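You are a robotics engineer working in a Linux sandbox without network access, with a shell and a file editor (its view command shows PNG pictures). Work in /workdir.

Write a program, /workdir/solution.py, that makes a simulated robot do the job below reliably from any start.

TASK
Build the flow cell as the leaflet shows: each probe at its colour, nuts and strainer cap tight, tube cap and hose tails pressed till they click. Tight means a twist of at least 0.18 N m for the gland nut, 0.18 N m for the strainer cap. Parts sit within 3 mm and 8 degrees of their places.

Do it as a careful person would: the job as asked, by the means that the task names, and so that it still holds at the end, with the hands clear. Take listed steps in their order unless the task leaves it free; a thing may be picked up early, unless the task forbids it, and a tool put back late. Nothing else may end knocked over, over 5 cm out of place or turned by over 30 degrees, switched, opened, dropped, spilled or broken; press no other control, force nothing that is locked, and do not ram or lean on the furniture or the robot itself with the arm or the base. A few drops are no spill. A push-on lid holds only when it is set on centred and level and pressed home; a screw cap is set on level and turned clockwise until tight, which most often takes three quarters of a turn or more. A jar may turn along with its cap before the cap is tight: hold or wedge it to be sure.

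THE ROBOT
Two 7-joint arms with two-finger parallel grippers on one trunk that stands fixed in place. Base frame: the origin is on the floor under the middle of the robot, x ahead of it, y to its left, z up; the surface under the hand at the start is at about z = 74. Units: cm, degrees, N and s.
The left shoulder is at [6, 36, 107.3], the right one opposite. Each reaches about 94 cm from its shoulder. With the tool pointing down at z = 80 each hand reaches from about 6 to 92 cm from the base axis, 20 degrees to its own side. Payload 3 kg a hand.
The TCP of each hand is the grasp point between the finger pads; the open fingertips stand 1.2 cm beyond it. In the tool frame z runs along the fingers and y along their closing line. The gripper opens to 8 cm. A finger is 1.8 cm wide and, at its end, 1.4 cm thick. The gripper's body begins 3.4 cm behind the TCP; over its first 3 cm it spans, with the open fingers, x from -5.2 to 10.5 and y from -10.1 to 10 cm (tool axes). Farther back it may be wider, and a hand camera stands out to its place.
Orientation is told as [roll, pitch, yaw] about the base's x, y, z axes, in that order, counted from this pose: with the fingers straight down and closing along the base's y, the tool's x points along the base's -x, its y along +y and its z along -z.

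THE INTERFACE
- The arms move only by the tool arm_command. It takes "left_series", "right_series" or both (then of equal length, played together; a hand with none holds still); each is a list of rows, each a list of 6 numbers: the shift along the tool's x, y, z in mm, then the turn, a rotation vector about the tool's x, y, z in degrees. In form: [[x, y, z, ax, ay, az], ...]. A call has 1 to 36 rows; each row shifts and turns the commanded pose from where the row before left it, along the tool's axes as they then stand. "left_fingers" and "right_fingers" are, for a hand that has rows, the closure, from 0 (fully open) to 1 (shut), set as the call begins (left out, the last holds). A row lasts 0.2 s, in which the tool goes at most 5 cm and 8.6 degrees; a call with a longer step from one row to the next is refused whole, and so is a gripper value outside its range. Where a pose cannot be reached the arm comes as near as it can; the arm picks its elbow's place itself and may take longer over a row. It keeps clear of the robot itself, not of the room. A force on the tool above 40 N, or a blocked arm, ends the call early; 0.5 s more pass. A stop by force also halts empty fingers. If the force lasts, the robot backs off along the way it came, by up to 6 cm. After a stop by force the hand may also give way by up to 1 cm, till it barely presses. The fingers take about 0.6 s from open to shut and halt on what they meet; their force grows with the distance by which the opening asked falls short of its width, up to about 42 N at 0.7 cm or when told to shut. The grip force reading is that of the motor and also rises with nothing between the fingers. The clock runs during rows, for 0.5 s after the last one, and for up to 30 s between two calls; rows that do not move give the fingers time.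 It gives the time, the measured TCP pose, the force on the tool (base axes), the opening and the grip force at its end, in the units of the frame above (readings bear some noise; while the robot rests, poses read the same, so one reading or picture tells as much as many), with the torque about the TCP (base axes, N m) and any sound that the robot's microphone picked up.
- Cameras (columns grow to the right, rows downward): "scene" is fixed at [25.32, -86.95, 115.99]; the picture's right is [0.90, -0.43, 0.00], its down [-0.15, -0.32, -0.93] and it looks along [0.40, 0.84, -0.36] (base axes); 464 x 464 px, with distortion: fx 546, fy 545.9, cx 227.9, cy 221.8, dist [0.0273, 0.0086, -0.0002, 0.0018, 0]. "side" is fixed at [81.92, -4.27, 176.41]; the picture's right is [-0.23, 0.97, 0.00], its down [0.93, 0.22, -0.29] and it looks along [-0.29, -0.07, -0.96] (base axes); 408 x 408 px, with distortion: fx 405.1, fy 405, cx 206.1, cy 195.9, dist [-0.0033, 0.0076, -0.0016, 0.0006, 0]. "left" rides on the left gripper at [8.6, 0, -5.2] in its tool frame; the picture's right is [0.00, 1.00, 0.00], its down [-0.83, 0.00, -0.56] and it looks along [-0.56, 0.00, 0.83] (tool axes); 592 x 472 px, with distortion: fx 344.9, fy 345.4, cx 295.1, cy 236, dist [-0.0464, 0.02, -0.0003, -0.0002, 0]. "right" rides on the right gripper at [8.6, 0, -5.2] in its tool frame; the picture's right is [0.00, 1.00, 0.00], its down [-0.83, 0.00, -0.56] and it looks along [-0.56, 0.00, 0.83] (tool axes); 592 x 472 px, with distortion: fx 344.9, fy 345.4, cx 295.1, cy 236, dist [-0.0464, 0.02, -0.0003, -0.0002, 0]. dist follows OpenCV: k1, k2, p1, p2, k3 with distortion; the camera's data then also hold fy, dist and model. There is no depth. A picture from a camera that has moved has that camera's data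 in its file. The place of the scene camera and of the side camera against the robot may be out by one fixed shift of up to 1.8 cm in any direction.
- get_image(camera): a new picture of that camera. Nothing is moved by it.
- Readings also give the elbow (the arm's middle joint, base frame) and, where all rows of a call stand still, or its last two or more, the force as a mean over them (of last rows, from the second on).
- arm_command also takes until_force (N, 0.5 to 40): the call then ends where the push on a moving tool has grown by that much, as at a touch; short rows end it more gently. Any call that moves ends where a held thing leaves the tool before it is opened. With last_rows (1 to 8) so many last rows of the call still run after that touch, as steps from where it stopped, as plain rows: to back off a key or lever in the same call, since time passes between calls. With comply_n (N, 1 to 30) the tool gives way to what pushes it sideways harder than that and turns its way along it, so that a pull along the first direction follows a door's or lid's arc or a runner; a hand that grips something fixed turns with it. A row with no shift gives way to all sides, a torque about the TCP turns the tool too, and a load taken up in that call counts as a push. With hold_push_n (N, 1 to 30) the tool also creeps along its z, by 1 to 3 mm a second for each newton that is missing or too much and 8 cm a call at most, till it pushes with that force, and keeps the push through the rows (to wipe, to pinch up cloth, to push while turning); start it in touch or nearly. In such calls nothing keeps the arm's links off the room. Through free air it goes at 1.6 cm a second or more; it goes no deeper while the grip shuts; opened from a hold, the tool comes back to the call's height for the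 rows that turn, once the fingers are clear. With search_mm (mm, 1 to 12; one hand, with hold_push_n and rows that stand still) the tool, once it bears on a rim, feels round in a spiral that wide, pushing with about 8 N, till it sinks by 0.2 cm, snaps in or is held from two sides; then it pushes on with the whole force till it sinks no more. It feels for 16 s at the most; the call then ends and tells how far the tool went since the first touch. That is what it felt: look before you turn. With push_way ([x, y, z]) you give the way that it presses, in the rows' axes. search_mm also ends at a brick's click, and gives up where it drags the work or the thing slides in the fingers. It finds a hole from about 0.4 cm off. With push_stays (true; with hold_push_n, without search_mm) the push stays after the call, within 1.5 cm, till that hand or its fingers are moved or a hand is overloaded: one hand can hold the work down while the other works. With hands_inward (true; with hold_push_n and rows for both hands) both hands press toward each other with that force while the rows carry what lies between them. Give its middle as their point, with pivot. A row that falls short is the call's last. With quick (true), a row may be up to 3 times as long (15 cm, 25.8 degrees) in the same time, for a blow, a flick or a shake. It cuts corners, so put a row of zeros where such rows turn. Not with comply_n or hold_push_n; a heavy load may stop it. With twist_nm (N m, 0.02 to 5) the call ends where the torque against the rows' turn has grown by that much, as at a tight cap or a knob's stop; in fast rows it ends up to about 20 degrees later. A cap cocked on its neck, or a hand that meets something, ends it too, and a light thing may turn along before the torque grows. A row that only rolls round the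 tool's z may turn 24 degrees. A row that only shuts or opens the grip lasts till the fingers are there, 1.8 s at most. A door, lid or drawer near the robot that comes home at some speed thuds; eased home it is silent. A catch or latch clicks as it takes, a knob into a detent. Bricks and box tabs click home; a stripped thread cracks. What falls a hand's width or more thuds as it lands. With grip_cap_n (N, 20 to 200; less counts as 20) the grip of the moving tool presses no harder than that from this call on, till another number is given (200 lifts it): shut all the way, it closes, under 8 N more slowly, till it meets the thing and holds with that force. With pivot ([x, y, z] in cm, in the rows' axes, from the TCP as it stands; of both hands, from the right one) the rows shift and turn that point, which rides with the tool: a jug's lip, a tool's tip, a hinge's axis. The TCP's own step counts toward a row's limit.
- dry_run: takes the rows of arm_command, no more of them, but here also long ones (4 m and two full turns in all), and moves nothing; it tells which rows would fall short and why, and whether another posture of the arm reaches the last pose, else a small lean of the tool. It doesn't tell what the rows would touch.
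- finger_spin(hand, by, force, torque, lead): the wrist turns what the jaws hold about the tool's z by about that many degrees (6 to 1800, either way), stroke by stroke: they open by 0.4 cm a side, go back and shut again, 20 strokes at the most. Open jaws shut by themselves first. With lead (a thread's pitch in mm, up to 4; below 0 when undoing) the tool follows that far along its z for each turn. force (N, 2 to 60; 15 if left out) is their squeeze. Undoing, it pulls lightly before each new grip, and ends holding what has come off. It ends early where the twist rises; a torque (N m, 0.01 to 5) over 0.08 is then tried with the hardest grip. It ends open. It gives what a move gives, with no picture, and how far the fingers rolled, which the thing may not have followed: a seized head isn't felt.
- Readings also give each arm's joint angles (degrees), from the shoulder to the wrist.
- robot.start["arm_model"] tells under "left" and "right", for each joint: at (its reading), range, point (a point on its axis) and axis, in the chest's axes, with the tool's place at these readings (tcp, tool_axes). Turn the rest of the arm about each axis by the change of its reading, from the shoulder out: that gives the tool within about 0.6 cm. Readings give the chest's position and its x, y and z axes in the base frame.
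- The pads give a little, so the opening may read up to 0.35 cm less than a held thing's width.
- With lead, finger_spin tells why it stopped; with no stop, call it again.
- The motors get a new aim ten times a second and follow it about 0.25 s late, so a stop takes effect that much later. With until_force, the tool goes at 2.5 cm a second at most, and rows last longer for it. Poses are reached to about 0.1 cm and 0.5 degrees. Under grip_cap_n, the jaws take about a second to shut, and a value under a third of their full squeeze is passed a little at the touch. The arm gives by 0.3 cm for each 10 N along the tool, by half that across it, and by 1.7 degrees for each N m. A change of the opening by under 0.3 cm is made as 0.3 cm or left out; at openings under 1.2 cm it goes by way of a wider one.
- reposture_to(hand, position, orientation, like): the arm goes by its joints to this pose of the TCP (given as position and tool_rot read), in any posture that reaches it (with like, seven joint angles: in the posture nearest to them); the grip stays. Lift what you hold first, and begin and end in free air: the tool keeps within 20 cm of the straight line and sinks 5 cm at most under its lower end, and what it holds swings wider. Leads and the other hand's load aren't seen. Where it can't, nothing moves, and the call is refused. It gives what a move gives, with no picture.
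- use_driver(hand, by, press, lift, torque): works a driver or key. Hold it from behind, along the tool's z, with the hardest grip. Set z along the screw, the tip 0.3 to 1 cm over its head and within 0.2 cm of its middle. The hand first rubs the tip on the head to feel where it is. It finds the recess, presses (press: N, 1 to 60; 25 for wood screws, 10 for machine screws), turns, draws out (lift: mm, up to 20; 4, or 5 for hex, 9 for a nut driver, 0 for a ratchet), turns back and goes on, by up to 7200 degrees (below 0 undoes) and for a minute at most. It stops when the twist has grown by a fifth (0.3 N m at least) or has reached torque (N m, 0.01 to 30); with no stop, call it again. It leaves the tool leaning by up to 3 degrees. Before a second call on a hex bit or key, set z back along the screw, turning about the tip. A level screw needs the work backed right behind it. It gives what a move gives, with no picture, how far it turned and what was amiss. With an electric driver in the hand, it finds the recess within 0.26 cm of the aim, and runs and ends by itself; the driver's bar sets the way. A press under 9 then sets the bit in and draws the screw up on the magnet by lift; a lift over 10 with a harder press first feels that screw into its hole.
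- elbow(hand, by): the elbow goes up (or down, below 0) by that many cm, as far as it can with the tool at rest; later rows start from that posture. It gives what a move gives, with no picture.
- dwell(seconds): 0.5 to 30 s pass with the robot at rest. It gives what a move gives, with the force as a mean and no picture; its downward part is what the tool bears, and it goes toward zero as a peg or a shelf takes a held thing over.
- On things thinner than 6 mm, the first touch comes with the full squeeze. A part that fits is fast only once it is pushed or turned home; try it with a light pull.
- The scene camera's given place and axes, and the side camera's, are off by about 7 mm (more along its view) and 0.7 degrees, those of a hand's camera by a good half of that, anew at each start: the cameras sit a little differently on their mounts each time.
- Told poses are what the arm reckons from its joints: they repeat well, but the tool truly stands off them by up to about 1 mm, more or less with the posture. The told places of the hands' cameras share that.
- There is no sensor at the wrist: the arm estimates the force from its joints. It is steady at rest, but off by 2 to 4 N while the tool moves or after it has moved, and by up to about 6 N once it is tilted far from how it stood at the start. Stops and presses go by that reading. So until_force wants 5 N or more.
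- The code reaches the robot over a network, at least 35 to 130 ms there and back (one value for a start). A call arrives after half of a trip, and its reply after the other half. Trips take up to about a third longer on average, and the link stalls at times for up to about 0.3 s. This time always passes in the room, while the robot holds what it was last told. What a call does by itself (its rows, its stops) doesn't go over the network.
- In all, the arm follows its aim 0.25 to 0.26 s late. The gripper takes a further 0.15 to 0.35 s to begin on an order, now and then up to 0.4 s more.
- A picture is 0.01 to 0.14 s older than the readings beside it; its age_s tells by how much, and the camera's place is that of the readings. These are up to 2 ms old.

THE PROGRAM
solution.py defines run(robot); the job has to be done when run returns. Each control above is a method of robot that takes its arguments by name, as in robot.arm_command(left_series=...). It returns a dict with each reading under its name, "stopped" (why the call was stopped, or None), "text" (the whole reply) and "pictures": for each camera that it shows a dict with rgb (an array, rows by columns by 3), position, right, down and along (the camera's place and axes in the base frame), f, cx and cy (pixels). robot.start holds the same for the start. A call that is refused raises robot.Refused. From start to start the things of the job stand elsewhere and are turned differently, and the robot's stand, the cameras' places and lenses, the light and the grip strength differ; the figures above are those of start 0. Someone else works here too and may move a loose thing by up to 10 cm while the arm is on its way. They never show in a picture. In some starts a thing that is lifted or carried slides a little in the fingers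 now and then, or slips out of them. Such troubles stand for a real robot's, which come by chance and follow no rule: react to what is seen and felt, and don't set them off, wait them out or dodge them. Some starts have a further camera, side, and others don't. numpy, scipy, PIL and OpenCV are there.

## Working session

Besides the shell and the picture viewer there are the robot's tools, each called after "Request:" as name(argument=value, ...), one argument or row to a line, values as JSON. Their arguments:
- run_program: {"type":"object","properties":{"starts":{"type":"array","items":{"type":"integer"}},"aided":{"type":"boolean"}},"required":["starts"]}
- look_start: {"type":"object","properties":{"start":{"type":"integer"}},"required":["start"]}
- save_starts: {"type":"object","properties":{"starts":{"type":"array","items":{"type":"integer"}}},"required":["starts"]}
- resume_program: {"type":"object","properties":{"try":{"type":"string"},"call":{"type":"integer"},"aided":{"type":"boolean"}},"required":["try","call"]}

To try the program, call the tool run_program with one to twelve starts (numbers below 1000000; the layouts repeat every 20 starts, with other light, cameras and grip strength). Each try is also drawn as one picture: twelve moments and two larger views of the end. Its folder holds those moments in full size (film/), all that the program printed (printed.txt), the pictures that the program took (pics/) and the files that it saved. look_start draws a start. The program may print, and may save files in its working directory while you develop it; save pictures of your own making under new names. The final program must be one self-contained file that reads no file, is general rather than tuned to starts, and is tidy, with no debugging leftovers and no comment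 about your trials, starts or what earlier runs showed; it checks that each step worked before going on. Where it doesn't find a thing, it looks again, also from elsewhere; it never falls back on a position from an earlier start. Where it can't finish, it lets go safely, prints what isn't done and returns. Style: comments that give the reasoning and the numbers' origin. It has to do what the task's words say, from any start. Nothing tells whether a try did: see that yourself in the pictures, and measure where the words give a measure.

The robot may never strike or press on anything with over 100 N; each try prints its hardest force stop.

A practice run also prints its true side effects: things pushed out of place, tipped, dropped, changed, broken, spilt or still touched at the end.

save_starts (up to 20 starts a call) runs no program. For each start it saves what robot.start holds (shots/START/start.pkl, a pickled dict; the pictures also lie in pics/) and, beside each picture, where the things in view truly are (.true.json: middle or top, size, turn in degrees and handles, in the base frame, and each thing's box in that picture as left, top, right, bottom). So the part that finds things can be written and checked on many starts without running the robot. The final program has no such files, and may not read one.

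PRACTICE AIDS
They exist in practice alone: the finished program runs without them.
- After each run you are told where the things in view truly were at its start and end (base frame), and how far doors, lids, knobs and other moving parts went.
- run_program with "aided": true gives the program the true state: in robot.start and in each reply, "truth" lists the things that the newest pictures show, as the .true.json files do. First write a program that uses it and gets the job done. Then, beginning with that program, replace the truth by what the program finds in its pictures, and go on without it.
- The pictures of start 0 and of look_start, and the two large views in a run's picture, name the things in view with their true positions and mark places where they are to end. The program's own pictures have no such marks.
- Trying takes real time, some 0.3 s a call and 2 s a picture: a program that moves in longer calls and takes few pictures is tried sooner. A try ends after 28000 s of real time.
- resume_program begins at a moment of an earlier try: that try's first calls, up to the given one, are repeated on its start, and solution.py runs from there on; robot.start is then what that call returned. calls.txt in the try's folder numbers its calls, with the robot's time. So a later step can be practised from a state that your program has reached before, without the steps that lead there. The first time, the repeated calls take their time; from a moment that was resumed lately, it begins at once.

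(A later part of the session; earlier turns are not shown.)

Request:
run_program(
  starts=[202,203,204,205,207,209,211,214],
)

```text
start 202: the program ran to its end; ended at 895 s after 517 calls; force stops 0; side effects: none; picture: runs/018_start202/film.png
truly, at the start (base frame, cm): flow cell block middle [57.7, -5.5, 76.9], turned 171.0 degrees; probe seal middle [56.4, 19.1, 75.3], turned -65.0 degrees; acidity probe middle [67.2, 22.0, 78.9], turned -89.0 degrees; probe seal middle [56.4, 36.4, 74.8], turned 155.0 degrees; oxygen probe middle [67.3, 15.0, 78.9], turned -89.0 degrees; probe seal middle [51.3, 19.0, 75.3], turned 88.0 degrees; conductivity probe middle [67.1, 29.0, 78.9], turned -89.0 degrees; strainer screen middle [68.9, -35.1, 77.2], turned 12.0 degrees; sight tube middle [68.4, -39.2, 79.3], turned -86.0 degrees; meter float middle [57.3, -38.7, 75.4], turned -111.0 degrees; gland nut middle [61.7, 31.5, 75.8], turned -73.0 degrees; gland nut middle [60.6, 21.9, 75.8], turned -89.0 degrees; gland nut middle [61.9, 16.8, 75.8], turned -18.0 degrees; strainer cap middle [60.0, -33.1, 76.1], turned -50.0 degrees; tube cap middle [60.5, -44.7, 75.2], turned -163.0 degrees; hose tail middle [55.0, -24.5, 74.9], turned -85.0 degrees
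truly, at the end (base frame, cm): flow cell block middle [57.7, -5.6, 76.9], turned 171.0 degrees; probe seal middle [63.5, -7.5, 79.9], turned -106.0 degrees; acidity probe middle [63.5, -7.6, 80.9], turned -118.0 degrees; probe seal middle [57.5, -6.6, 79.9], turned 141.0 degrees; oxygen probe middle [57.5, -6.6, 80.9], turned -114.0 degrees; probe seal middle [51.6, -5.6, 79.9], turned 64.0 degrees; conductivity probe middle [51.6, -5.6, 80.9], turned -119.0 degrees; strainer screen middle [69.4, -8.5, 78.5], turned 3.0 degrees; sight tube middle [45.7, -4.6, 80.6], turned -42.0 degrees; meter float middle [45.7, -4.6, 79.3], turned -74.0 degrees; gland nut middle [57.5, -6.5, 80.2], turned -178.0 degrees; gland nut middle [63.5, -7.5, 80.2], turned -124.0 degrees; gland nut middle [51.6, -5.6, 80.2], turned -57.0 degrees; strainer cap middle [69.4, -8.5, 80.0], turned -65.0 degrees; tube cap middle [45.7, -4.6, 85.2], turned -118.0 degrees; hose tail middle [70.2, -3.6, 78.2], turned 125.0 degrees
At the hose tail at the in port: the fingers shut to 0.0 cm, but the hose tail is 1.8 wide
The flow cell is built.
sim 895s calls 517 cpu 87s

start 203: the program ran to its end; ended at 684 s after 281 calls; force stops 0; side effects: none; picture: runs/018_start203/film.png
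truly, at the start (base frame, cm): flow cell block middle [70.0, -6.0, 76.9], turned -89.0 degrees; probe seal middle [68.7, 22.4, 75.3], turned -117.0 degrees; acidity probe middle [73.1, 23.0, 78.9], turned -90.0 degrees; probe seal middle [57.4, 36.2, 74.8], turned 26.0 degrees; oxygen probe middle [73.1, 16.0, 78.9], turned -90.0 degrees; probe seal middle [72.8, 36.4, 74.8], turned 141.0 degrees; conductivity probe middle [73.1, 30.0, 78.9], turned -90.0 degrees; strainer screen middle [74.7, -43.6, 77.2], turned -13.0 degrees; sight tube middle [75.0, -36.6, 79.3], turned -88.0 degrees; meter float middle [65.3, -30.9, 75.4], turned 23.0 degrees; gland nut middle [67.9, 31.4, 75.8], turned 73.0 degrees; gland nut middle [62.3, 25.2, 75.8], turned -18.0 degrees; gland nut middle [67.2, 14.5, 75.8], turned 144.0 degrees; strainer cap middle [71.7, -30.5, 76.1], turned 145.0 degrees; tube cap middle [68.6, -40.3, 75.2], turned -88.0 degrees; hose tail middle [61.4, -27.1, 75.4], turned 177.0 degrees
truly, at the end (base frame, cm): flow cell block middle [70.0, -6.0, 76.9], turned -89.0 degrees; probe seal middle [71.2, -12.0, 79.9], turned -178.0 degrees; acidity probe middle [70.9, 0.0, 80.9], turned -105.0 degrees; probe seal middle [70.9, 0.0, 79.9], turned 61.0 degrees; oxygen probe middle [71.0, -6.1, 80.9], turned -113.0 degrees; probe seal middle [71.0, -6.0, 79.9], turned 178.0 degrees; conductivity probe middle [87.9, -1.1, 75.0], turned 166.0 degrees; strainer screen middle [74.7, -43.6, 77.2], turned -13.0 degrees; sight tube middle [75.0, -36.6, 79.3], turned -88.0 degrees; meter float middle [65.3, -30.9, 75.4], turned 23.0 degrees; gland nut middle [67.9, 31.4, 75.8], turned 73.0 degrees; gland nut middle [62.3, 25.2, 75.8], turned -18.0 degrees;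 gland nut middle [67.2, 14.5, 75.8], turned 144.0 degrees; strainer cap middle [71.7, -30.5, 76.1], turned 145.0 degrees; tube cap middle [68.6, -40.3, 75.2], turned -88.0 degrees; hose tail middle [61.4, -27.1, 75.4], turned 177.0 degrees
At the red probe at probe port 3: the red probe slipped out of the left hand
At the red probe at probe port 3: there is no room to take the red probe
At the red probe at probe port 3: there is no room to take the red probe
At the red probe at probe port 3: there is no room to take the red probe
At the red probe at probe port 3: there is no room to take the red probe
At the red probe at probe port 3: there is no room to take the red probe
At the red probe at probe port 3: there is no room to take the red probe
At the red probe at probe port 3: there is no room to take the red probe
At the red probe at probe port 3: there is no room to take the red probe
At the red probe at probe port 3: there is no room to take the red probe
At the red probe at probe port 3: there is no room to take the red probe
At the red probe at probe port 3: there is no room to take the red probe
At the red probe at probe port 3: there is no room to take the red probe
At the red probe at probe port 3: there is no room to take the red probe
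At the red probe at probe port 3: there is no room to take the red probe
At the red probe at probe port 3: there is no room to take the red probe
At the red probe at probe port 3: there is no room to take the red probe
At the red probe at probe port 3: there is no room to take the red probe
At the red probe at probe port 3: there is no room to take the red probe
At the red probe at probe port 3: there is no room to take the red probe
At the red probe at probe port 3: there is no room to take the red probe
Stopping: the red probe at probe port 3 could not be finished.
Not done: the red probe at probe port 3; the nut at probe port 1; the nut at probe port 2; the nut at probe port 3; the screen at the strainer port; the strainer cap at the strainer port; the sight tube at the sight port; the float at the sight port; the tube cap at the sight port; the hose tail at the in port; the hose tail at the out port
sim 684s calls 281 cpu 159s

start 204: the program ran to its end; ended at 1485 s after 791 calls; force stops 0; side effects: none; picture: runs/018_start204/film.png
truly, at the start (base frame, cm): flow cell block middle [66.2, -5.9, 76.9], turned -89.0 degrees; probe seal middle [54.7, 10.1, 74.8], turned 148.0 degrees; acidity probe middle [73.1, 23.0, 78.9], turned -90.0 degrees; probe seal middle [75.0, 8.3, 74.8], turned 172.0 degrees; oxygen probe middle [73.1, 16.0, 78.9], turned -90.0 degrees; probe seal middle [74.0, 26.3, 75.3], turned -172.0 degrees; conductivity probe middle [73.1, 30.0, 78.9], turned -90.0 degrees; strainer screen middle [60.5, -47.0, 77.2], turned -140.0 degrees; sight tube middle [70.8, -38.7, 79.3], turned -95.0 degrees; meter float middle [57.6, -32.3, 75.4], turned -163.0 degrees; gland nut middle [66.5, 30.0, 75.8], turned -90.0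 degrees; gland nut middle [66.5, 23.0, 75.8], turned -90.0 degrees; gland nut middle [65.2, 13.2, 75.8], turned -113.0 degrees; strainer cap middle [62.3, -31.3, 76.1], turned -176.0 degrees; tube cap middle [66.0, -38.9, 75.2], turned -82.0 degrees; hose tail middle [56.7, -23.8, 74.9], turned 176.0 degrees
truly, at the end (base frame, cm): flow cell block middle [66.1, -5.9, 76.9], turned -89.0 degrees; probe seal middle [67.0, 0.1, 79.9], turned 102.0 degrees; acidity probe middle [67.0, 0.1, 80.9], turned -103.0 degrees; probe seal middle [67.2, -11.9, 79.9], turned 78.0 degrees; oxygen probe middle [67.1, -5.8, 80.9], turned -76.0 degrees; probe seal middle [67.1, -5.8, 79.9], turned -159.0 degrees; conductivity probe middle [67.2, -11.9, 80.9], turned -128.0 degrees; strainer screen middle [66.8, 6.1, 78.5], turned -87.0 degrees; sight tube middle [67.4, -17.9, 80.6], turned -79.0 degrees; meter float middle [67.4, -17.8, 79.3], turned 171.0 degrees; gland nut middle [67.3, -11.9, 80.2], turned -146.0 degrees; gland nut middle [67.0, 0.1, 80.2], turned -124.0 degrees; gland nut middle [67.1, -5.9, 80.2], turned -156.0 degrees; strainer cap middle [66.8, 6.1, 80.0], turned -150.0 degrees; tube cap middle [67.4, -17.9, 85.2], turned -68.0 degrees; hose tail middle [61.8, 6.0, 78.2], turned -1.0 degrees
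At the seal at probe port 2: the hand met something on its way down to the seal
At the seal at probe port 2: the hand met something on its way down to the seal
At the seal at probe port 2: the hand met something on its way down to the seal
At the seal at probe port 2: the seal slipped out of the left hand
At the yellow probe at probe port 2: the yellow probe slipped out of the left hand
At the hose tail at the out port: the fingers shut to 0.0 cm, but the hose tail is 1.0 wide
At the hose tail at the out port: the fingers shut to 0.0 cm, but the hose tail is 1.0 wide
The flow cell is built.
sim 1485s calls 791 cpu 221s

start 205: the program ran to its end; ended at 935 s after 548 calls; force stops 0; side effects: none; picture: runs/018_start205/film.png
truly, at the start (base frame, cm): flow cell block middle [57.0, -4.6, 76.9], turned 32.0 degrees; probe seal middle [50.0, 24.2, 74.8], turned 25.0 degrees; acidity probe middle [68.1, 28.0, 78.9], turned -90.0 degrees; probe seal middle [73.2, 27.8, 74.8], turned 40.0 degrees; oxygen probe middle [68.1, 21.0, 78.9], turned -90.0 degrees; probe seal middle [73.2, 15.9, 74.8], turned -91.0 degrees; conductivity probe middle [68.1, 35.0, 78.9], turned -90.0 degrees; strainer screen middle [66.5, -40.5, 77.2], turned -137.0 degrees; sight tube middle [65.6, -32.2, 79.3], turned -88.0 degrees; meter float middle [60.6, -43.4, 75.4], turned 179.0 degrees; gland nut middle [53.5, 43.3, 75.3], turned -46.0 degrees; gland nut middle [61.5, 30.0, 75.8], turned -172.0 degrees; gland nut middle [63.6, 21.3, 75.8], turned 134.0 degrees; strainer cap middle [59.8, -24.6, 76.1], turned -129.0 degrees; tube cap middle [59.1, -36.0, 75.2], turned -88.0 degrees; hose tail middle [52.1, -22.8, 75.4], turned -57.0 degrees
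truly, at the end (base frame, cm): flow cell block middle [57.0, -4.6, 76.9], turned 32.0 degrees; probe seal middle [56.4, -3.7, 79.9], turned -38.0 degrees; acidity probe middle [51.4, -7.0, 80.9], turned -122.0 degrees; probe seal middle [61.5, -0.5, 79.9], turned -36.0 degrees; oxygen probe middle [56.4, -3.7, 80.9], turned -124.0 degrees; conductivity probe middle [61.5, -0.5, 80.9], turned -21.0 degrees; strainer screen middle [46.3, -10.2, 78.5], turned -108.0 degrees; sight tube middle [66.6, 2.7, 80.6], turned -51.0 degrees; gland nut middle [61.5, -0.5, 80.2], turned -109.0 degrees; gland nut middle [51.4, -6.9, 80.2], turned 135.0 degrees; gland nut middle [56.4, -3.7, 80.2], turned 89.0 degrees; strainer cap middle [46.3, -10.1, 80.0], turned -87.0 degrees; tube cap middle [66.6, 2.7, 85.2], turned -53.0 degrees; hose tail middle [69.3, -1.6, 78.2], turned 107.0 degrees; hose tail middle [49.0, -14.4, 78.2], turned -32.0 degrees; cell fittings tray middle [59.0, -32.5, 75.0], turned -88.0 degrees
At the red probe at probe port 3: the red probe slipped out of the left hand
The flow cell is built.
sim 935s calls 548 cpu 98s

start 207: the program ran to its end; ended at 827 s after 503 calls; force stops 0; side effects: none; picture: runs/018_start207/film.png
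truly, at the start (base frame, cm): flow cell block middle [59.9, 6.8, 76.9], turned 170.0 degrees; probe seal middle [50.1, 25.6, 75.3], turned 158.0 degrees; acidity probe middle [66.3, 32.4, 78.9], turned -94.0 degrees; probe seal middle [73.3, 39.0, 74.8], turned 41.0 degrees; oxygen probe middle [65.8, 25.4, 78.9], turned -94.0 degrees; probe seal middle [55.6, 34.7, 75.3], turned -36.0 degrees; conductivity probe middle [66.9, 39.4, 78.9], turned -94.0 degrees; strainer screen middle [54.0, -26.4, 77.2], turned 103.0 degrees; sight tube middle [69.8, -24.0, 79.3], turned -94.0 degrees; meter float middle [63.8, -14.0, 75.4], turned -168.0 degrees; gland nut middle [60.3, 39.9, 75.8], turned -94.0 degrees; gland nut middle [59.7, 32.9, 75.8], turned -94.0 degrees; gland nut middle [60.7, 24.6, 75.8], turned 12.0 degrees; strainer cap middle [68.3, -18.7, 76.1], turned -52.0 degrees; tube cap middle [60.8, -26.4, 75.2], turned 179.0 degrees; hose tail middle [49.0, -16.0, 74.9], turned 164.0 degrees
truly, at the end (base frame, cm): flow cell block middle [59.9, 6.8, 76.9], turned 170.0 degrees; probe seal middle [65.7, 4.8, 79.9], turned 144.0 degrees; acidity probe middle [65.7, 4.7, 80.9], turned -119.0 degrees; probe seal middle [53.8, 6.8, 79.9], turned 146.0 degrees; oxygen probe middle [59.7, 5.8, 80.9], turned -110.0 degrees; probe seal middle [59.7, 5.8, 79.9], turned -61.0 degrees; conductivity probe middle [53.9, 6.8, 80.9], turned -125.0 degrees; strainer screen middle [71.5, 3.8, 78.5], turned 133.0 degrees; sight tube middle [47.9, 7.8, 80.6], turned -64.0 degrees; meter float middle [47.9, 7.8, 79.3], turned -143.0 degrees; gland nut middle [65.6, 4.8, 80.2], turned -142.0 degrees; gland nut middle [53.8, 6.8, 80.2], turned 163.0 degrees; gland nut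 middle [59.7, 5.8, 80.2], turned -25.0 degrees; strainer cap middle [71.5, 3.8, 80.0], turned -111.0 degrees; tube cap middle [47.9, 7.8, 85.2], turned -121.0 degrees; hose tail middle [48.7, 12.8, 78.2], turned 159.0 degrees
The flow cell is built.
sim 826s calls 503 cpu 77s

start 209: the program ran to its end; ended at 984 s after 577 calls; force stops 0; side effects: none; picture: runs/018_start209/film.png
truly, at the start (base frame, cm): flow cell block middle [58.0, 7.6, 76.9], turned 50.0 degrees; probe seal middle [61.7, 25.0, 74.8], turned -96.0 degrees; acidity probe middle [68.1, 38.0, 78.9], turned -90.0 degrees; probe seal middle [73.4, 26.7, 74.8], turned 72.0 degrees; oxygen probe middle [68.1, 31.0, 78.9], turned -90.0 degrees; probe seal middle [55.8, 37.3, 75.3], turned 146.0 degrees; conductivity probe middle [68.1, 45.0, 78.9], turned -90.0 degrees; strainer screen middle [61.4, -16.4, 77.2], turned 28.0 degrees; sight tube middle [70.0, -24.5, 79.3], turned -81.0 degrees; meter float middle [64.8, -26.4, 75.4], turned 178.0 degrees; gland nut middle [63.8, 43.1, 75.8], turned 86.0 degrees; gland nut middle [63.6, 36.0, 75.8], turned -155.0 degrees; gland nut middle [61.5, 31.0, 75.8], turned -90.0 degrees; strainer cap middle [60.4, -21.1, 76.1], turned -161.0 degrees; tube cap middle [65.1, -30.8, 75.2], turned 40.0 degrees; hose tail middle [53.7, -18.3, 75.4], turned 26.0 degrees
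truly, at the end (base frame, cm): flow cell block middle [58.0, 7.6, 76.9], turned 50.0 degrees; probe seal middle [61.1, 12.8, 79.9], turned 17.0 degrees; acidity probe middle [53.4, 3.7, 80.9], turned -138.0 degrees; probe seal middle [53.3, 3.6, 79.9], turned 19.0 degrees; oxygen probe middle [57.3, 8.3, 80.9], turned -113.0 degrees; probe seal middle [57.3, 8.3, 79.9], turned 117.0 degrees; conductivity probe middle [61.1, 12.8, 80.9], turned -139.0 degrees; strainer screen middle [49.5, -0.9, 78.5], turned -8.0 degrees; sight tube middle [65.0, 17.4, 80.6], turned -49.0 degrees; meter float middle [65.1, 17.3, 79.3], turned -171.0 degrees; gland nut middle [53.3, 3.7, 80.2], turned 19.0 degrees; gland nut middle [57.2, 8.3, 80.2], turned 127.0 degrees; gland nut middle [61.1, 12.8, 80.2], turned -104.0 degrees; strainer cap middle [49.4, -0.9, 80.0], turned -160.0 degrees; tube cap middle [65.0, 17.4, 85.2], turned 41.0 degrees; hose tail middle [68.8, 14.2, 78.2], turned -152.0 degrees
At the seal at probe port 2: the seal slipped out of the left hand
At the red probe at probe port 3: the red probe slipped out of the left hand
The flow cell is built.
sim 984s calls 577 cpu 108s

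start 211: the program ran to its end; ended at 858 s after 519 calls; force stops 0; side effects: none; picture: runs/018_start211/film.png
truly, at the start (base frame, cm): flow cell block middle [53.8, -6.8, 76.9], turned -108.0 degrees; probe seal middle [73.4, 10.1, 74.8], turned -60.0 degrees; acidity probe middle [68.1, 23.0, 78.9], turned -90.0 degrees; probe seal middle [50.3, 36.2, 74.8], turned -130.0 degrees; oxygen probe middle [68.1, 16.0, 78.9], turned -90.0 degrees; probe seal middle [70.8, 19.3, 75.3], turned 102.0 degrees; conductivity probe middle [68.1, 30.0, 78.9], turned -90.0 degrees; strainer screen middle [67.0, -43.7, 77.2], turned 64.0 degrees; sight tube middle [68.1, -37.0, 79.3], turned -90.0 degrees; meter float middle [73.4, -24.5, 74.9], turned -56.0 degrees; gland nut middle [56.7, 32.3, 75.8], turned -4.0 degrees; gland nut middle [58.6, 22.3, 75.8], turned 123.0 degrees; gland nut middle [59.7, 15.0, 75.8], turned -169.0 degrees; strainer cap middle [65.9, -30.4, 76.1], turned 156.0 degrees; tube cap middle [61.5, -45.3, 75.2], turned -74.0 degrees; hose tail middle [54.0, -28.4, 75.4], turned 131.0 degrees
truly, at the end (base frame, cm): flow cell block middle [53.8, -6.8, 76.9], turned -108.0 degrees; probe seal middle [56.6, -1.4, 79.9], turned -106.0 degrees; acidity probe middle [56.6, -1.5, 80.9], turned -120.0 degrees; probe seal middle [54.8, -7.1, 79.9], turned -169.0 degrees; oxygen probe middle [54.8, -7.1, 80.9], turned -114.0 degrees; probe seal middle [52.9, -12.8, 79.9], turned 25.0 degrees; conductivity probe middle [52.9, -12.7, 80.9], turned -130.0 degrees; strainer screen middle [58.5, 4.3, 78.5], turned 170.0 degrees; sight tube middle [51.0, -18.5, 80.6], turned -73.0 degrees; meter float middle [51.0, -18.5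, 79.3], turned -42.0 degrees; gland nut middle [54.8, -7.1, 80.2], turned -59.0 degrees; gland nut middle [52.9, -12.8, 80.2], turned 88.0 degrees; gland nut middle [56.6, -1.4, 80.2], turned 160.0 degrees; strainer cap middle [58.5, 4.3, 80.0], turned -132.0 degrees; tube cap middle [51.0, -18.5, 85.2], turned -94.0 degrees; hose tail middle [53.7, 5.9, 78.2], turned 148.0 degrees
The flow cell is built.
sim 858s calls 519 cpu 81s

start 214: the program ran to its end; ended at 902 s after 530 calls; force stops 0; side effects: none; picture: runs/018_start214/film.png
truly, at the start (base frame, cm): flow cell block middle [61.1, -5.9, 76.9], turned -133.0 degrees; probe seal middle [49.8, 27.1, 74.8], turned -175.0 degrees; acidity probe middle [69.5, 23.2, 78.9], turned -88.0 degrees; probe seal middle [57.9, 30.5, 75.3], turned -94.0 degrees; oxygen probe middle [69.7, 16.2, 78.9], turned -88.0 degrees; probe seal middle [51.6, 17.2, 74.8], turned 83.0 degrees; conductivity probe middle [69.4, 30.2, 78.9], turned -88.0 degrees; strainer screen middle [68.6, -42.8, 77.2], turned 98.0 degrees; sight tube middle [67.8, -38.9, 79.3], turned -104.0 degrees; meter float middle [70.5, -35.9, 75.4], turned 149.0 degrees; gland nut middle [63.4, 31.3, 75.8], turned 101.0 degrees; gland nut middle [62.9, 23.1, 75.8], turned -88.0 degrees; gland nut middle [63.1, 16.1, 75.8], turned -88.0 degrees; strainer cap middle [58.8, -34.8, 76.1], turned 127.0 degrees; tube cap middle [63.1, -43.2, 75.2], turned 150.0 degrees; hose tail middle [50.0, -23.9, 74.9], turned -82.0 degrees
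truly, at the end (base frame, cm): flow cell block middle [61.1, -5.9, 76.9], turned -133.0 degrees; probe seal middle [61.9, -6.6, 79.9], turned 156.0 degrees; acidity probe middle [65.9, -2.2, 80.9], turned -118.0 degrees; probe seal middle [65.9, -2.2, 79.9], turned -125.0 degrees; oxygen probe middle [61.9, -6.6, 80.9], turned -112.0 degrees; probe seal middle [57.8, -11.0, 79.9], turned 21.0 degrees; conductivity probe middle [57.7, -11.0, 80.9], turned -127.0 degrees; strainer screen middle [70.1, 2.3, 78.5], turned 88.0 degrees; sight tube middle [53.7, -15.3, 80.6], turned -73.0 degrees; meter float middle [53.8, -15.3, 79.3], turned 159.0 degrees; gland nut middle [65.9, -2.2, 80.2], turned 40.0 degrees; gland nut middle [57.8, -11.0, 80.2], turned -150.0 degrees; gland nut middle [61.9, -6.6, 80.2], turned -130.0 degrees; strainer cap middle [70.0, 2.2, 80.0], turned 132.0 degrees; tube cap middle [53.7, -15.3, 85.2], turned 180.0 degrees; hose tail middle [66.4, 5.6, 78.2], turned 135.0 degrees
At the nut at probe port 2: the nut is no longer where it was
The flow cell is built.
sim 902s calls 530 cpu 102s
```

```bash
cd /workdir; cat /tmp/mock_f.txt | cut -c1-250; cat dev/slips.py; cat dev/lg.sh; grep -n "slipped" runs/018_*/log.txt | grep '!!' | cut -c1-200
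```

```text
0 OK sim 879s cpu 27s pics 138 msgs 6 {'slip:seal': 1, 'slip:strainer cap': 1} The flow cell is built.
1 OK sim 782s cpu 23s pics 126 msgs 2 {'HIT left[48. -1. 75.]': 1, 'moved:nut': 3, 'slip:screen': 1, 'moved:strainer cap': 1} The flow cell is built.
2 OK sim 764s cpu 29s pics 125 msgs 3 {'moved:strainer cap': 1, 'slip:tube cap': 1, 'slip:hose tail': 1} The flow cell is built.
3 OK sim 801s cpu 20s pics 122 msgs 1 {'slip:yellow probe': 1, 'slide': 1} The flow cell is built.
4 OK sim 920s cpu 49s pics 145 msgs 4 {'slip:blue probe': 1, 'moved:red probe': 1, 'moved:nut': 1, 'slip:hose tail': 1} The flow cell is built.
5 OK sim 918s cpu 23s pics 150 msgs 6 {'moved:seal': 1, 'moved:blue probe': 1, 'slip:seal': 1, 'moved:yellow probe': 1, 'slip:sight tube': 1, 'slip:float': 1, 'moved:tube cap': 1, 'slip:hose tail': 1, 'slide': 1} The flow cell is built.
6 OK sim 759s cpu 16s pics 127 msgs 5 {'slip:seal': 1, 'slip:nut': 2, 'moved:sight tube': 2, 'touch': 1} The flow cell is built.
7 OK sim 949s cpu 227s pics 152 msgs 8 {'slip:nut': 3, 'slip:screen': 1, 'slide': 1} The flow cell is built.
8 OK sim 766s cpu 123s pics 129 msgs 4 {'slip:seal': 1, 'HIT left[49. 44. 75.]': 1, 'moved:hose tail': 1} The flow cell is built.
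9 OK sim 686s cpu 16s pics 108 msgs 0 {'slide': 1} The flow cell is built.
10 OK sim 779s cpu 29s pics 129 msgs 5 {'moved:blue probe': 1, 'HIT left[68. 37. 82.]': 1, 'slide': 3, 'slip:nut': 1, 'moved:screen': 1, 'moved:sight tube': 1, 'touch': 2, 'moved:hose tail': 1} The flow cell is built.
11 OK sim 775s cpu 19s pics 125 msgs 2 {'slide': 3, 'slip:yellow probe': 1} The flow cell is built.
12 OK sim 790s cpu 27s pics 122 msgs 2 {'slip:red probe': 1, 'moved:nut': 1} The flow cell is built.
13 OK sim 793s cpu 21s pics 127 msgs 2 {'slip:blue probe': 1, 'moved:blue probe': 1, 'touch': 1, 'slide': 1} The flow cell is built.
14 OK sim 815s cpu 26s pics 133 msgs 5 {'slip:seal': 1, 'moved:seal': 1, 'moved:nut': 1, 'touch': 1, 'slide': 1, 'moved:hose tail': 1, 'slip:hose tail': 1} The flow cell is built.
15 OK sim 789s cpu 38s pics 125 msgs 3 {'slip:hose tail': 1} The flow cell is built.
16 OK sim 818s cpu 112s pics 138 msgs 5 {'slide': 2, 'moved:hose tail': 1, 'touch': 1, 'slip:hose tail': 1} The flow cell is built.
17 OK sim 708s cpu 24s pics 113 msgs 1 {'moved:red probe': 1, 'touch': 1, 'moved:nut': 1, 'slide': 1} The flow cell is built.
18 OK sim 814s cpu 39s pics 134 msgs 5 {'moved:seal': 1, 'slide': 2, 'moved:red probe': 1, 'touch': 1, 'slip:nut': 1, 'slip:hose tail': 2} The flow cell is built.
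19 OK sim 923s cpu 244s pics 142 msgs 6 {'slide': 2, 'slip:nut': 1, 'slip:float': 1, 'moved:float': 1, 'slip:tube cap': 1} The flow cell is built.
import glob,re,numpy as np
for f in sorted(glob.glob('/workdir/runs/01[2-9]*/log.txt')+glob.glob('/workdir/runs/02*/log.txt')):
    L=open(f).read().split('\n'); grip=None
    for i,l in enumerate(L):
        m=re.match(r"\s*(\d+)\s+([\d.]+)\s+([lr]) (\d+) (\{.*\})?\s*\[([^\]]*)\]",l)
        if m:
            pos=np.array(m[6].split(),float); t=float(m[2])
            if m[5] and 'grip_cap' in m[5]: grip=(t,pos)
            last=(int(m[1]),t,pos,int(m[4]),l)
        if '!!' in l and 'slipped out' in l and '## DROP' not in L[i-1]:
            print(f.split('/')[3],last[0],l.split('!!')[1][:55].ljust(55),'dt %.1f'%(last[1]-grip[0]),'moved',(last[2]-grip[1]).round(1),'at',last[2].round(0),'rows',last[3])
#!/bin/bash
# lg.sh run from to
awk -v a=$2 -v b=$3 '$1>=a && $1<=b' /workdir/runs/$1/log.txt | sed "s/left_fingers/lf/; s/right_fingers/rf/; s/99999[0-9]*//; s/0000000[0-9]*//; s/stopped in row/STOP/; s/the force on the tool changed by as much as was asked.*/touch/; s/(left hand): //; s/(right hand): //; s/'//g; s/until_force/uf/; s/grip_cap_n/cap/; s/  */ /g" | cut -c1-${4:-170}
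runs/018_start203/log.txt:240: 142  244.7 !! insert the red probe slipped out of the left hand
runs/018_start204/log.txt:194: 115  258.6 !! fetch the seal slipped out of the left hand
runs/018_start204/log.txt:573: 338  700.2 !! fetch the yellow probe slipped out of the left hand
runs/018_start205/log.txt:234: 138  240.3 !! insert the red probe slipped out of the left hand
runs/018_start209/log.txt:103:  61  137.6 !! insert the seal slipped out of the left hand
runs/018_start209/log.txt:292: 178  328.4 !! fetch the red probe slipped out of the left hand
```

View /workdir/runs/018_start203/film.png

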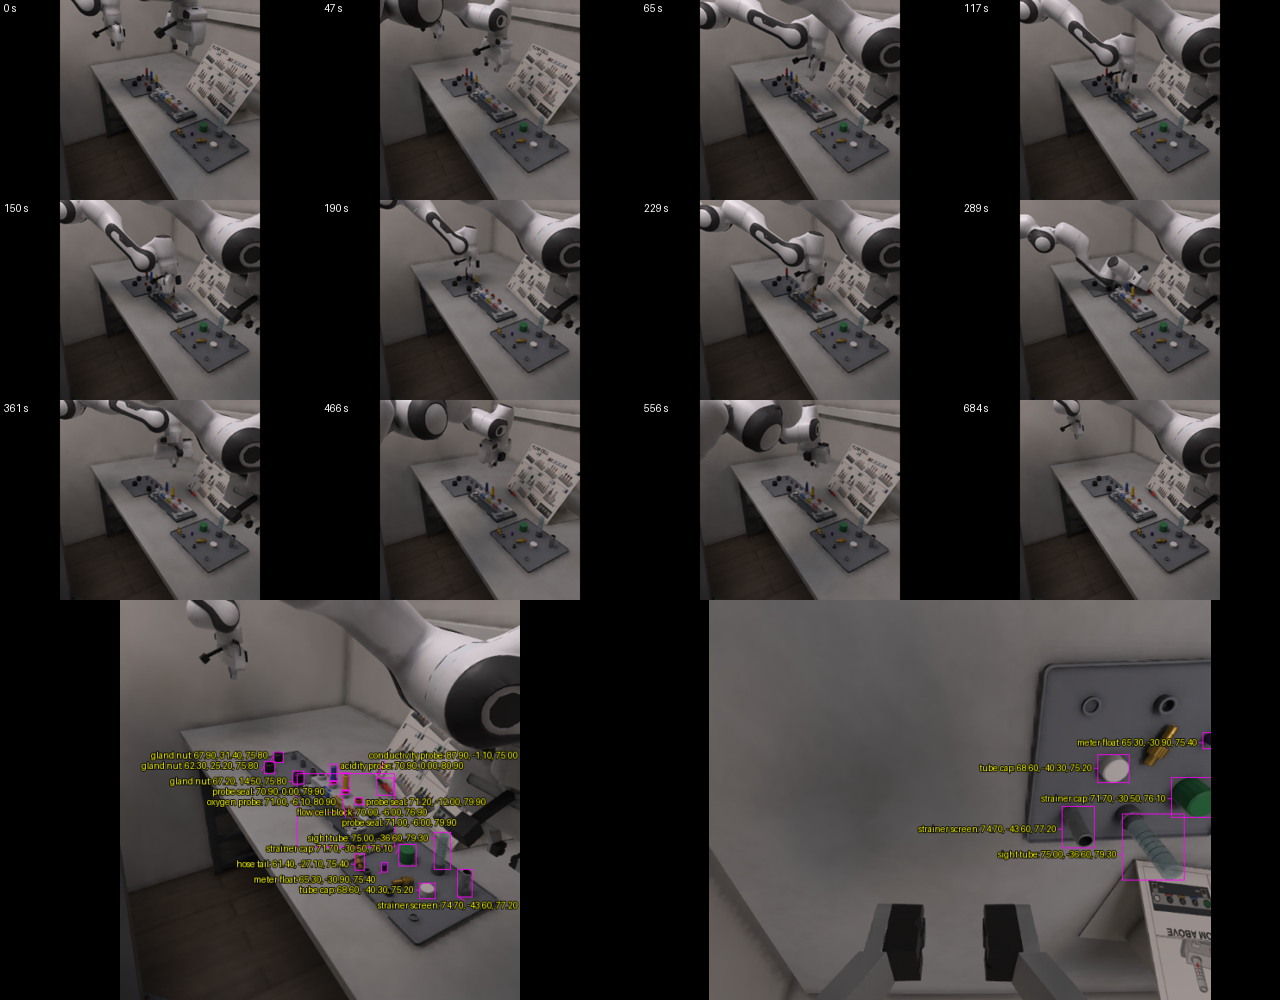

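```bash
cd /workdir; python3 dev/slips.py; dev/lg.sh 018_start203 128 215 190
```

```text
015_start133 249  fetch the nut slipped out of the left hand             dt 2.2 moved [-0.1 -0.1 12.8] at [66. 52. 90.] rows 7
015_start135 108  insert the blue probe slipped out of the left hand     dt 5.3 moved [-10.9 -20.5  12.8] at [64.  8. 94.] rows 8
015_start135 123  fetch the blue probe slipped out of the left hand      dt 1.5 moved [-0.   0.   7.5] at [64. 12. 83.] rows 7
015_start135 188  fetch the red probe slipped out of the left hand       dt 1.4 moved [-0.1 -0.   6.2] at [75. 36. 88.] rows 7
016_start124 631  insert the float slipped out of the right hand         dt 4.4 moved [ 4.   6.1 12.9] at [ 62. -26.  89.] rows 7
016_start125 59  fetch the seal slipped out of the left hand            dt 1.6 moved [-0. -0.  8.] at [50. 24. 84.] rows 7
016_start129 141  fetch the red probe slipped out of the left hand       dt 1.4 moved [-0.   0.   6.2] at [68. 45. 88.] rows 7
016_start140 39  fetch the seal slipped out of the right hand           dt 1.9 moved [-0.   0.1 11.6] at [50. 14. 88.] rows 7
016_start140 112  fetch the seal slipped out of the right hand           dt 1.5 moved [ 0.  -0.   8.1] at [48.  0. 84.] rows 7
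016_start140 251  insert the blue probe slipped out of the left hand     dt 6.1 moved [ -0.7 -38.9  12.8] at [ 67. -16.  94.] rows 10
017_start162 54  fetch the seal slipped out of the left hand            dt 2.0 moved [ 0.  -0.1  9.6] at [56. 36. 86.] rows 7
017_start162 122  insert the seal slipped out of the left hand           dt 6.2 moved [  0.9 -24.7  12.7] at [58. -6. 89.] rows 11
017_start162 146  fetch the seal slipped out of the left hand            dt 1.6 moved [-0.1  0.   9.1] at [56. 36. 85.] rows 7
017_start163 766  fetch the strainer cap slipped out of the right hand   dt 2.1 moved [ 0.  -0.1 12.9] at [ 72. -31.  91.] rows 7
017_start165 96  fetch the seal slipped out of the left hand            dt 2.0 moved [ 0.   0.1 13. ] at [65.  9. 89.] rows 7
017_start165 249  fetch the red probe slipped out of the left hand       dt 1.8 moved [-0.   0.1 12.1] at [67. 15. 89.] rows 7
017_start165 922  fetch the tube cap slipped out of the left hand        dt 1.2 moved [0.  0.1 5.8] at [60. 24. 82.] rows 7
018_start203 142  insert the red probe slipped out of the left hand      dt 6.4 moved [ -1.1 -26.6  12.9] at [72.  4. 95.] rows 4
018_start204 115  fetch the seal slipped out of the left hand            dt 3.5 moved [-0.1  0.  12.5] at [74. 26. 89.] rows 4
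018_start204 338  fetch the yellow probe slipped out of the left hand    dt 3.0 moved [ 0.  -0.   8.7] at [ 48. -12.  90.] rows 4
018_start205 138  insert the red probe slipped out of the left hand      dt 7.0 moved [ -5.3 -29.   12.7] at [63.  6. 94.] rows 4
018_start209 61  insert the seal slipped out of the left hand           dt 6.4 moved [ -3.1 -12.1  13.1] at [59. 13. 89.] rows 4
018_start209 178  fetch the red probe slipped out of the left hand       dt 3.2 moved [-0.   0.   9.8] at [68. 45. 91.] rows 4
 128 227.1 l 20 {uf: 8} [70.98 -6.03 83.53] [ 0.1 0.5 -60.3] F [-0.2 1.5 3.7] T -0.09 g 1.48 41.9 
 128 227.1 = lower 0.00
 129 228.7 l 1 {lf: 0.6625} [70.97 -6.03 83.53] [ 0.1 0.5 -60.3] F [1.2 1.1 0.4] T -0.08 g 2.68 0.1 
 130 230.1 l 4 [70.98 -5.95 88.35] [ 0.1 0.5 -60.3] F [-0.1 0.6 -0.5] T -0.07 g 2.68 0.1 
 130 230.1 >> inspect the yellow probe at probe port 2
 131 230.1 look left [70.97 -5.95 88.36]
 131 230.1 = refit_block [69.92 -6.01 0. ] fit[-0. 0.02 -0.01] sh0.91
 131 230.1 = find_in_port <yellow probe [70.93 -6. 76.58] ax[-0. 0.01 1. ] sh0.93>
 131 230.1 >> fetch [2.5 left [72.93 30.02 81.69] [-15. -12.] gap2.7] the red probe at probe port 3
 132 232.7 l 9 {lf: 0.6625} [72.82 29.95 88.55] [ -0.4 -12.2 -14.6] F [ 0.7 1.2 -1.6] T -0.13 g 2.68 0.1 
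 133 233.8 l 3 {lf: 0.6625} [72.85 29.99 86.59] [ -0.3 -12.2 -14.7] F [-0.9 0.2 -1.3] T -0.04 g 2.68 0.1 
 134 233.8 look left [72.84 29.99 86.59]
 134 233.8 = relocate <red probe [73.03 30.08 74.51] ax[ 0. -0. 1.] sh0.57>
 135 235.2 l 3 {lf: 0.6625} [72.97 30.06 85.23] [ 0.2 -11.8 -23.1] F [-0.8 0.6 0. ] T -0.02 g 2.68 0.1 
 136 237.3 l 8 {uf: 10} [72.95 30.07 81.65] [ 0.2 -11.8 -23.1] F [-0.3 1.4 0.1] T -0.07 g 2.68 0.1 
 136 237.3 = lower 0.00
 137 238.3 l 1 {cap: 200, lf: 1.0} [72.94 30.07 81.65] [ 0.2 -11.8 -23.1] F [-0.4 1.4 0.1] T -0.06 g 1.5 41.8 
 138 240.3 l 7 [72.92 30.01 94.45] [ 0.2 -11.7 -23.1] F [-1.4 -0.5 -2.6] T -0.1 g 1.5 42.2 
 139 241.2 l 2 [72.94 30.01 94.43] [ 0.2 -11.8 -23.1] F [-1.5 -0.3 -1.8] T -0.11 g 1.5 41.7 
 140 241.2 look left [72.94 30.02 94.43]
 140 241.2 = refit_held <red probe [1.33 0. 7.02] ax[-0.2 0. -0.98] sh0.85>
 140 241.2 >> insert [1.4 left [ 70.99 -11.91 83.59] [-45. -11.] gap2.7] the red probe at probe port 3
 141 243.3 l 10 [71.82 3.5 94.51] [ 0.1 -11.6 -36.8] F [ 1. 1.9 -1.6] T -0.11 g 0.0 32.2 thud STOP 7 the held thing left the tool; the commanded pose is now the measured one 
 142 244.7 l 4 [71.82 3.51 94.51] [ -0.1 -11.7 -36.8] F [ 1. 1.8 -0.5] T -0.07 g 0.0 32.8 
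 142 244.7 !! insert the red probe slipped out of the left hand
 142 244.7 >> review [71.8 3.51 94.51]
 143 249.2 l 20 [72.35 3.5 94.93] [ -0.1 12.1 180. ] F [-1. 1. 0.5] T -0.08 g 0.0 31.9 
 144 249.2 look left [72.33 3.51 94.93]
 145 252.3 l 12 [72.08 4.05 94.95] [ -0.1 12.1 -105. ] F [-0.6 0.7 1.5] T -0.18 g 0.0 32.3 
 146 252.3 look left [72.06 4.06 94.95]
 147 257.3 l 22 [71.49 2.99 94.87] [-0.1 11.7 60.2] F [-1.1 1.5 -2.2] T -0.14 g 0.0 32.5 
 148 257.3 look left [71.47 2.99 94.87]
 148 257.3 = relocate <nut [62.26 25.26 74.56] ax[-0.01 -0. 1. ] sh0.93>
 148 257.3 = relocate <nut [67.17 14.55 74.58] ax[-0. -0.01 1. ] sh0.88>
 148 257.3 = find_parts <red probe [88.41 6.92 75.36] ax[-0.09 -0.99 -0.06] sh0.78>
 148 257.3 = find_parts 
 148 257.3 >> review [88. 2.5 75.09]
 149 267.6 l 28 [74.52 2.83 94.96] [ 0. 12. -150.2] F [0.7 0.2 0. ] T -0.12 g 0.0 32.5 
 150 267.6 look left [74.51 2.83 94.97]
 151 270.6 l 12 [73.87 2.98 94.88] [ -0.1 11.7 -74.9] F [-0.6 -0.5 -1.6] T -0.09 g 0.0 32.0 
 152 270.6 look left [73.86 2.98 94.88]
 153 273.8 l 13 [73.45 2.36 94.95] [ 0.2 12. 15.1] F [-2.5 -0.3 -1.3] T -0.08 g 0.0 32.4 
 154 273.8 look left [73.43 2.36 94.95]
 154 273.8 = relocate <float [ 65.15 -31.1 74.57] ax[-0.01 0. 1. ] sh0.88>
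 154 273.8 = relocate <hose tail [ 60.54 -29.19 75.35] ax[0.34 0.94 0.07] sh0.88>
 154 273.8 = relocate <nut [67.15 14.57 74.57] ax[-0. -0.02 1. ] sh0.86>
 154 273.8 = relocate <red probe [88.38 6.93 75.36] ax[-0.09 -0.99 -0.07] sh0.81>
 154 273.8 = find_parts 
 154 273.8 = find_parts 
 155 283.8 l 27 {lf: 1.0} [87.74 8.71 88.81] [ -0.1 48. 180. ] F [-1.1 -0.3 1.9] T -0.09 g 0.0 32.8 
 156 285.4 l 5 {cap: 20, lf: 1.0} [87.76 8.75 79.61] [ 0. 48.1 -179.9] F [-0.4 0.8 0.8] T -0.18 g 0.0 33.0 
 157 288.9 l 15 {uf: 6} [87.8 8.76 75.93] [ 0. 48.1 -179.9] F [-1.6 1.6 1.3] T -0.25 g 0.0 32.3 
 157 288.9 = lower 0.00
 158 291.3 l 9 {uf: 18} [87.77 4.94 75.8 ] [ -0.1 48.1 -179.9] F [ 1.2 1.9 -0.6] T -0.32 g 0.0 32.6 
 158 291.3 = lower 0.00
 159 292.4 l 3 [87.76 4.82 78.79] [ 0. 48.1 -179.9] F [ 0.5 1.8 -1.4] T -0.27 g 0.0 32.3 
 159 292.4 >> review [88. -1.49 75.04]
 160 293.8 l 3 [87.74 4.78 88.87] [ 0. 48.1 -179.9] F [ 0.4 0. -0.1] T -0.1 g 0.0 32.9 
 161 296.1 l 9 [74.56 -1.52 94.96] [ -0.1 12.2 180. ] F [ 0.3 0.6 -3.5] T 0.01 g 0.0 32.0 
 162 296.1 look left [74.54 -1.5 94.95]
 163 299.2 l 12 [74.2 -0.96 94.91] [ 0. 11.7 -105. ] F [-2.1 0.7 -0.8] T -0.16 g 0.0 32.3 
 164 299.2 look left [74.18 -0.94 94.9 ]
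 165 304.6 l 24 [73.85 -2.02 94.96] [ 0. 11.6 75.1] F [-1.7 1. -1.5] T -0.08 g 0.0 32.8 
 166 304.6 look left [73.83 -2.01 94.95]
 166 304.6 = relocate <nut [62.27 25.31 74.57] ax[-0.01 -0. 1. ] sh0.95>
 166 304.6 = relocate <nut [67.14 14.62 74.54] ax[ 0. -0.01 1. ] sh0.91>
 166 304.6 = find_parts <red probe [88.54 3.4 75.3 ] ax[-0.14 -0.99 -0.06] sh0.80>
 166 304.6 = find_parts 
 166 304.6 >> review [87.91 -0.99 75.05]
 167 315.0 l 33 [74.6 -1. 94.93] [ 0. 12.1 180. ] F [-0.8 0.8 -1.2] T -0.22 g 0.0 32.7 
 168 315.0 look left [74.58 -0.98 94.92]
 169 318.1 l 12 [74.18 -0.44 94.86] [ 0.3 11.7 -104.9] F [-1.1 1. -0.1] T -0.17 g 0.0 32.1 
 170 318.1 look left [74.15 -0.42 94.86]
 171 323.5 l 24 [73.91 -1.59 94.94] [ 0.1 11.9 75. ] F [-0.4 1.1 -0.7] T 0.03 g 0.0 32.3 
 172 323.5 look left [73.88 -1.57 94.94]
 172 323.5 = relocate <nut [62.27 25.29 74.59] ax[-0.01 -0. 1. ] sh0.94>
 172 323.5 = relocate <nut [67.15 14.57 74.59] ax[ 0. -0.01 1. ] sh0.90>
 172 323.5 = relocate <red probe [88.51 3.41 75.34] ax[-0.14 -0.99 -0.06] sh0.81>
 172 323.5 = find_parts 
 172 323.5 = find_parts 
 172 323.5 >> review [87.88 -0.99 75.08]
 173 333.7 l 33 [74.67 -1.01 94.92] [ 0.2 12. -179.9] F [-0.9 1. -1.2] T -0.13 g 0.0 32.9 
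 174 333.7 look left [74.65 -0.99 94.92]
 175 336.8 l 12 [74.18 -0.47 94.84] [ 0.4 11.9 -105. ] F [-0.2 -0.4 -0.9] T 0.02 g 0.0 32.3 
 176 336.8 look left [74.15 -0.45 94.84]
 177 342.3 l 24 [73.88 -1.53 94.96] [ 0.2 11.9 75.4] F [-1. 0.2 -1.2] T -0.03 g 0.0 32.4 
 178 342.3 look left [73.85 -1.51 94.96]
 178 342.3 = relocate <nut [62.26 25.28 74.58] ax[-0.01 -0.01 1. ] sh0.95>
 178 342.3 = relocate <nut [67.15 14.58 74.58] ax[ 0. -0.02 1. ] sh0.91>
 178 342.3 = relocate <red probe [88.51 3.39 75.35] ax[-0.14 -0.99 -0.06] sh0.82>
 178 342.3 = find_parts 
 178 342.3 = find_parts 
 178 342.3 >> review [87.89 -1.01 75.07]
 179 352.4 l 33 [74.68 -1.04 94.91] [ 0.2 12.1 179.8] F [-2. 1. -0.8] T -0.09 g 0.0 32.5 
 180 352.4 look left [74.65 -1.03 94.9 ]
 181 355.5 l 12 [74.11 -0.49 94.84] [ 0.2 12.5 -105.1] F [ 1. 1.6 -0.1] T 0.08 g 0.0 32.2 
 182 355.5 look left [74.08 -0.49 94.83]
 183 361.0 l 24 [73.88 -1.53 94.97] [ 0.2 12.3 75.2] F [-0.5 0.4 -1.6] T 0.0 g 0.0 31.9 
 184 361.0 look left [73.84 -1.52 94.98]
 184 361.0 = relocate <nut [62.26 25.3 74.58] ax[-0.01 -0.01 1. ] sh0.94>
 184 361.0 = relocate <nut [67.13 14.59 74.57] ax[ 0. -0.01 1. ] sh0.90>
 184 361.0 = relocate <red probe [88.49 3.4 75.37] ax[-0.14 -0.99 -0.06] sh0.82>
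 184 361.0 = find_parts 
 184 361.0 = find_parts 
 184 361.0 >> review [87.86 -1. 75.1 ]
 185 371.3 l 33 [74.69 -1.04 94.86] [ -0.2 12.2 -179.9] F [ 0.8 0.4 -1.3] T -0.02 g 0.0 33.0 
 186 371.3 look left [74.65 -1.03 94.87]
 187 374.4 l 12 [74.16 -0.52 94.88] [ 0.1 11.7 -105.3] F [-1.7 0.4 -0.1] T -0.13 g 0.0 33.0 
 188 374.4 look left [74.13 -0.5 94.89]
 189 379.8 l 24 [73.82 -1.56 94.93] [ 0. 11.7 75.4] F [-1.9 1.9 -0.8] T 0.07 g 0.0 32.5 
 190 379.8 look left [73.79 -1.54 94.94]
 190 379.8 = relocate <nut [62.27 25.28 74.59] ax[-0. -0. 1.] sh0.95>
 190 379.8 = relocate <nut [67.15 14.56 74.61] ax[ 0. -0.01 1. ] sh0.90>
 190 379.8 = relocate <red probe [88.55 3.42 75.28] ax[-0.15 -0.99 -0.05] sh0.79>
 190 379.8 = find_parts 
 190 379.8 = find_parts 
 190 379.8 >> review [87.9 -0.98 75.06]
 191 390.7 l 33 [74.68 -0.99 94.88] [ 0. 12.2 -179.8] F [-1.2 -0.1 -0.9] T 0.01 g 0.0 32.6 
 192 390.7 look left [74.66 -0.97 94.89]
 193 393.7 l 12 [74.16 -0.48 94.91] [ -0.1 11.6 -105.4] F [-1.2 1.1 -1.1] T -0.02 g 0.0 33.3 
 194 393.7 look left [74.13 -0.45 94.92]
 195 399.2 l 24 [73.9 -1.57 94.92] [-0.1 11.6 75.1] F [-0.5 1.2 -0.5] T 0.01 g 0.0 32.9 
 196 399.2 look left [73.87 -1.56 94.92]
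 196 399.2 = relocate <nut [62.24 25.31 74.57] ax[-0. -0.01 1. ] sh0.95>
 196 399.2 = relocate <nut [67.15 14.55 74.6 ] ax[-0. -0.01 1. ] sh0.89>
 196 399.2 = relocate <red probe [88.53 3.4 75.32] ax[-0.14 -0.99 -0.05] sh0.81>
 196 399.2 = find_parts 
 196 399.2 = find_parts 
 196 399.2 >> review [87.89 -1. 75.08]
 197 409.5 l 33 [74.6 -0.99 94.91] [ 0.2 11.7 -179.8] F [-1.8 -0.4 -0.1] T -0.01 g 0.0 32.7 
 198 409.5 look left [74.58 -0.97 94.9 ]
 199 412.5 l 12 [74.21 -0.49 94.93] [ 0.3 12. -104.9] F [0.1 0.4 0.4] T -0.07 g 0.0 32.3 
 200 412.5 look left [74.19 -0.47 94.92]
 201 418.0 l 24 [73.86 -1.57 94.91] [ 0.1 11.7 74.8] F [-1.3 1.9 -1.2] T 0.03 g 0.0 33.2 
 202 418.0 look left [73.83 -1.55 94.91]
 202 418.0 = relocate <nut [62.25 25.3 74.56] ax[-0.01 -0.01 1. ] sh0.95>
 202 418.0 = relocate <nut [67.15 14.58 74.57] ax[-0. -0.02 1. ] sh0.91>
 202 418.0 = relocate <red probe [88.51 3.38 75.36] ax[-0.14 -0.99 -0.06] sh0.82>
 202 418.0 = find_parts 
 202 418.0 = find_parts 
 202 418.0 >> review [87.87 -1.02 75.11]
 203 425.5 l 15 [62.86 56.88 97.85] [-0.2 0. 0.1] F [ 0. 1.7 -0.8] T -0.05 g 0.0 32.3 
 204 429.2 r 16 [73.9 -0.47 94.89] [ 0. 12. -75.] F [1.1 0.4 1.1] T 0.1 g 1.99 0.0 
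 205 429.2 look right [73.83 -0.42 94.95]
 206 435.9 r 30 [74.63 -1.41 94.83] [ 0.1 12.2 150. ] F [-1.7 0. 0.2] T 0.16 g 1.99 0.1 
 207 435.9 look right [74.56 -1.36 94.89]
 207 435.9 = relocate <red probe [88.48 3.37 75.45] ax[-0.13 -0.99 -0.07] sh0.80>
 207 435.9 = find_parts 
 207 435.9 = find_parts 
 207 435.9 >> review [87.89 -1.03 75.14]
 208 445.6 r 30 [73.89 -0.56 94.89] [ 0. 12.4 -75.2] F [ 2.5 0.2 -0.6] T 0.1 g 1.99 0.1 
 209 445.6 look right [73.82 -0.5 94.96]
 210 451.0 r 24 [74.21 -1.65 94.84] [ 0.1 12.3 105.2] F [ 1.9 -2. -0.4] T 0.13 g 1.99 0.1 
 211 451.0 look right [74.14 -1.59 94.91]
 212 454.3 r 13 [74.61 -1. 94.89] [ 0.1 12.4 -164.8] F [ 0.1 0.2 -1.1] T 0.13 g 1.99 0.1 
 213 454.3 look right [74.54 -0.93 94.96]
 213 454.3 = relocate <hose tail [ 60.62 -29.12 75.42] ax[0.33 0.94 0.07] sh0.91>
 213 454.3 = relocate <nut [67.1 14.6 74.53] ax[ 0. -0.01 1. ] sh0.91>
 213 454.3 = relocate <red probe [88.56 3.4 75.41] ax[-0.15 -0.99 -0.05] sh0.82>
 213 454.3 = find_parts 
 213 454.3 = find_parts 
 213 454.3 >> review [87.89 -1. 75.17]
 214 465.9 r 35 [74.01 -0.57 94.8 ] [ -0.1 12.1 -75.1] F [ 1.2 1.4 -1.2] T 0.12 g 1.99 0.0 
 215 465.9 look right [73.93 -0.5 94.88]
```

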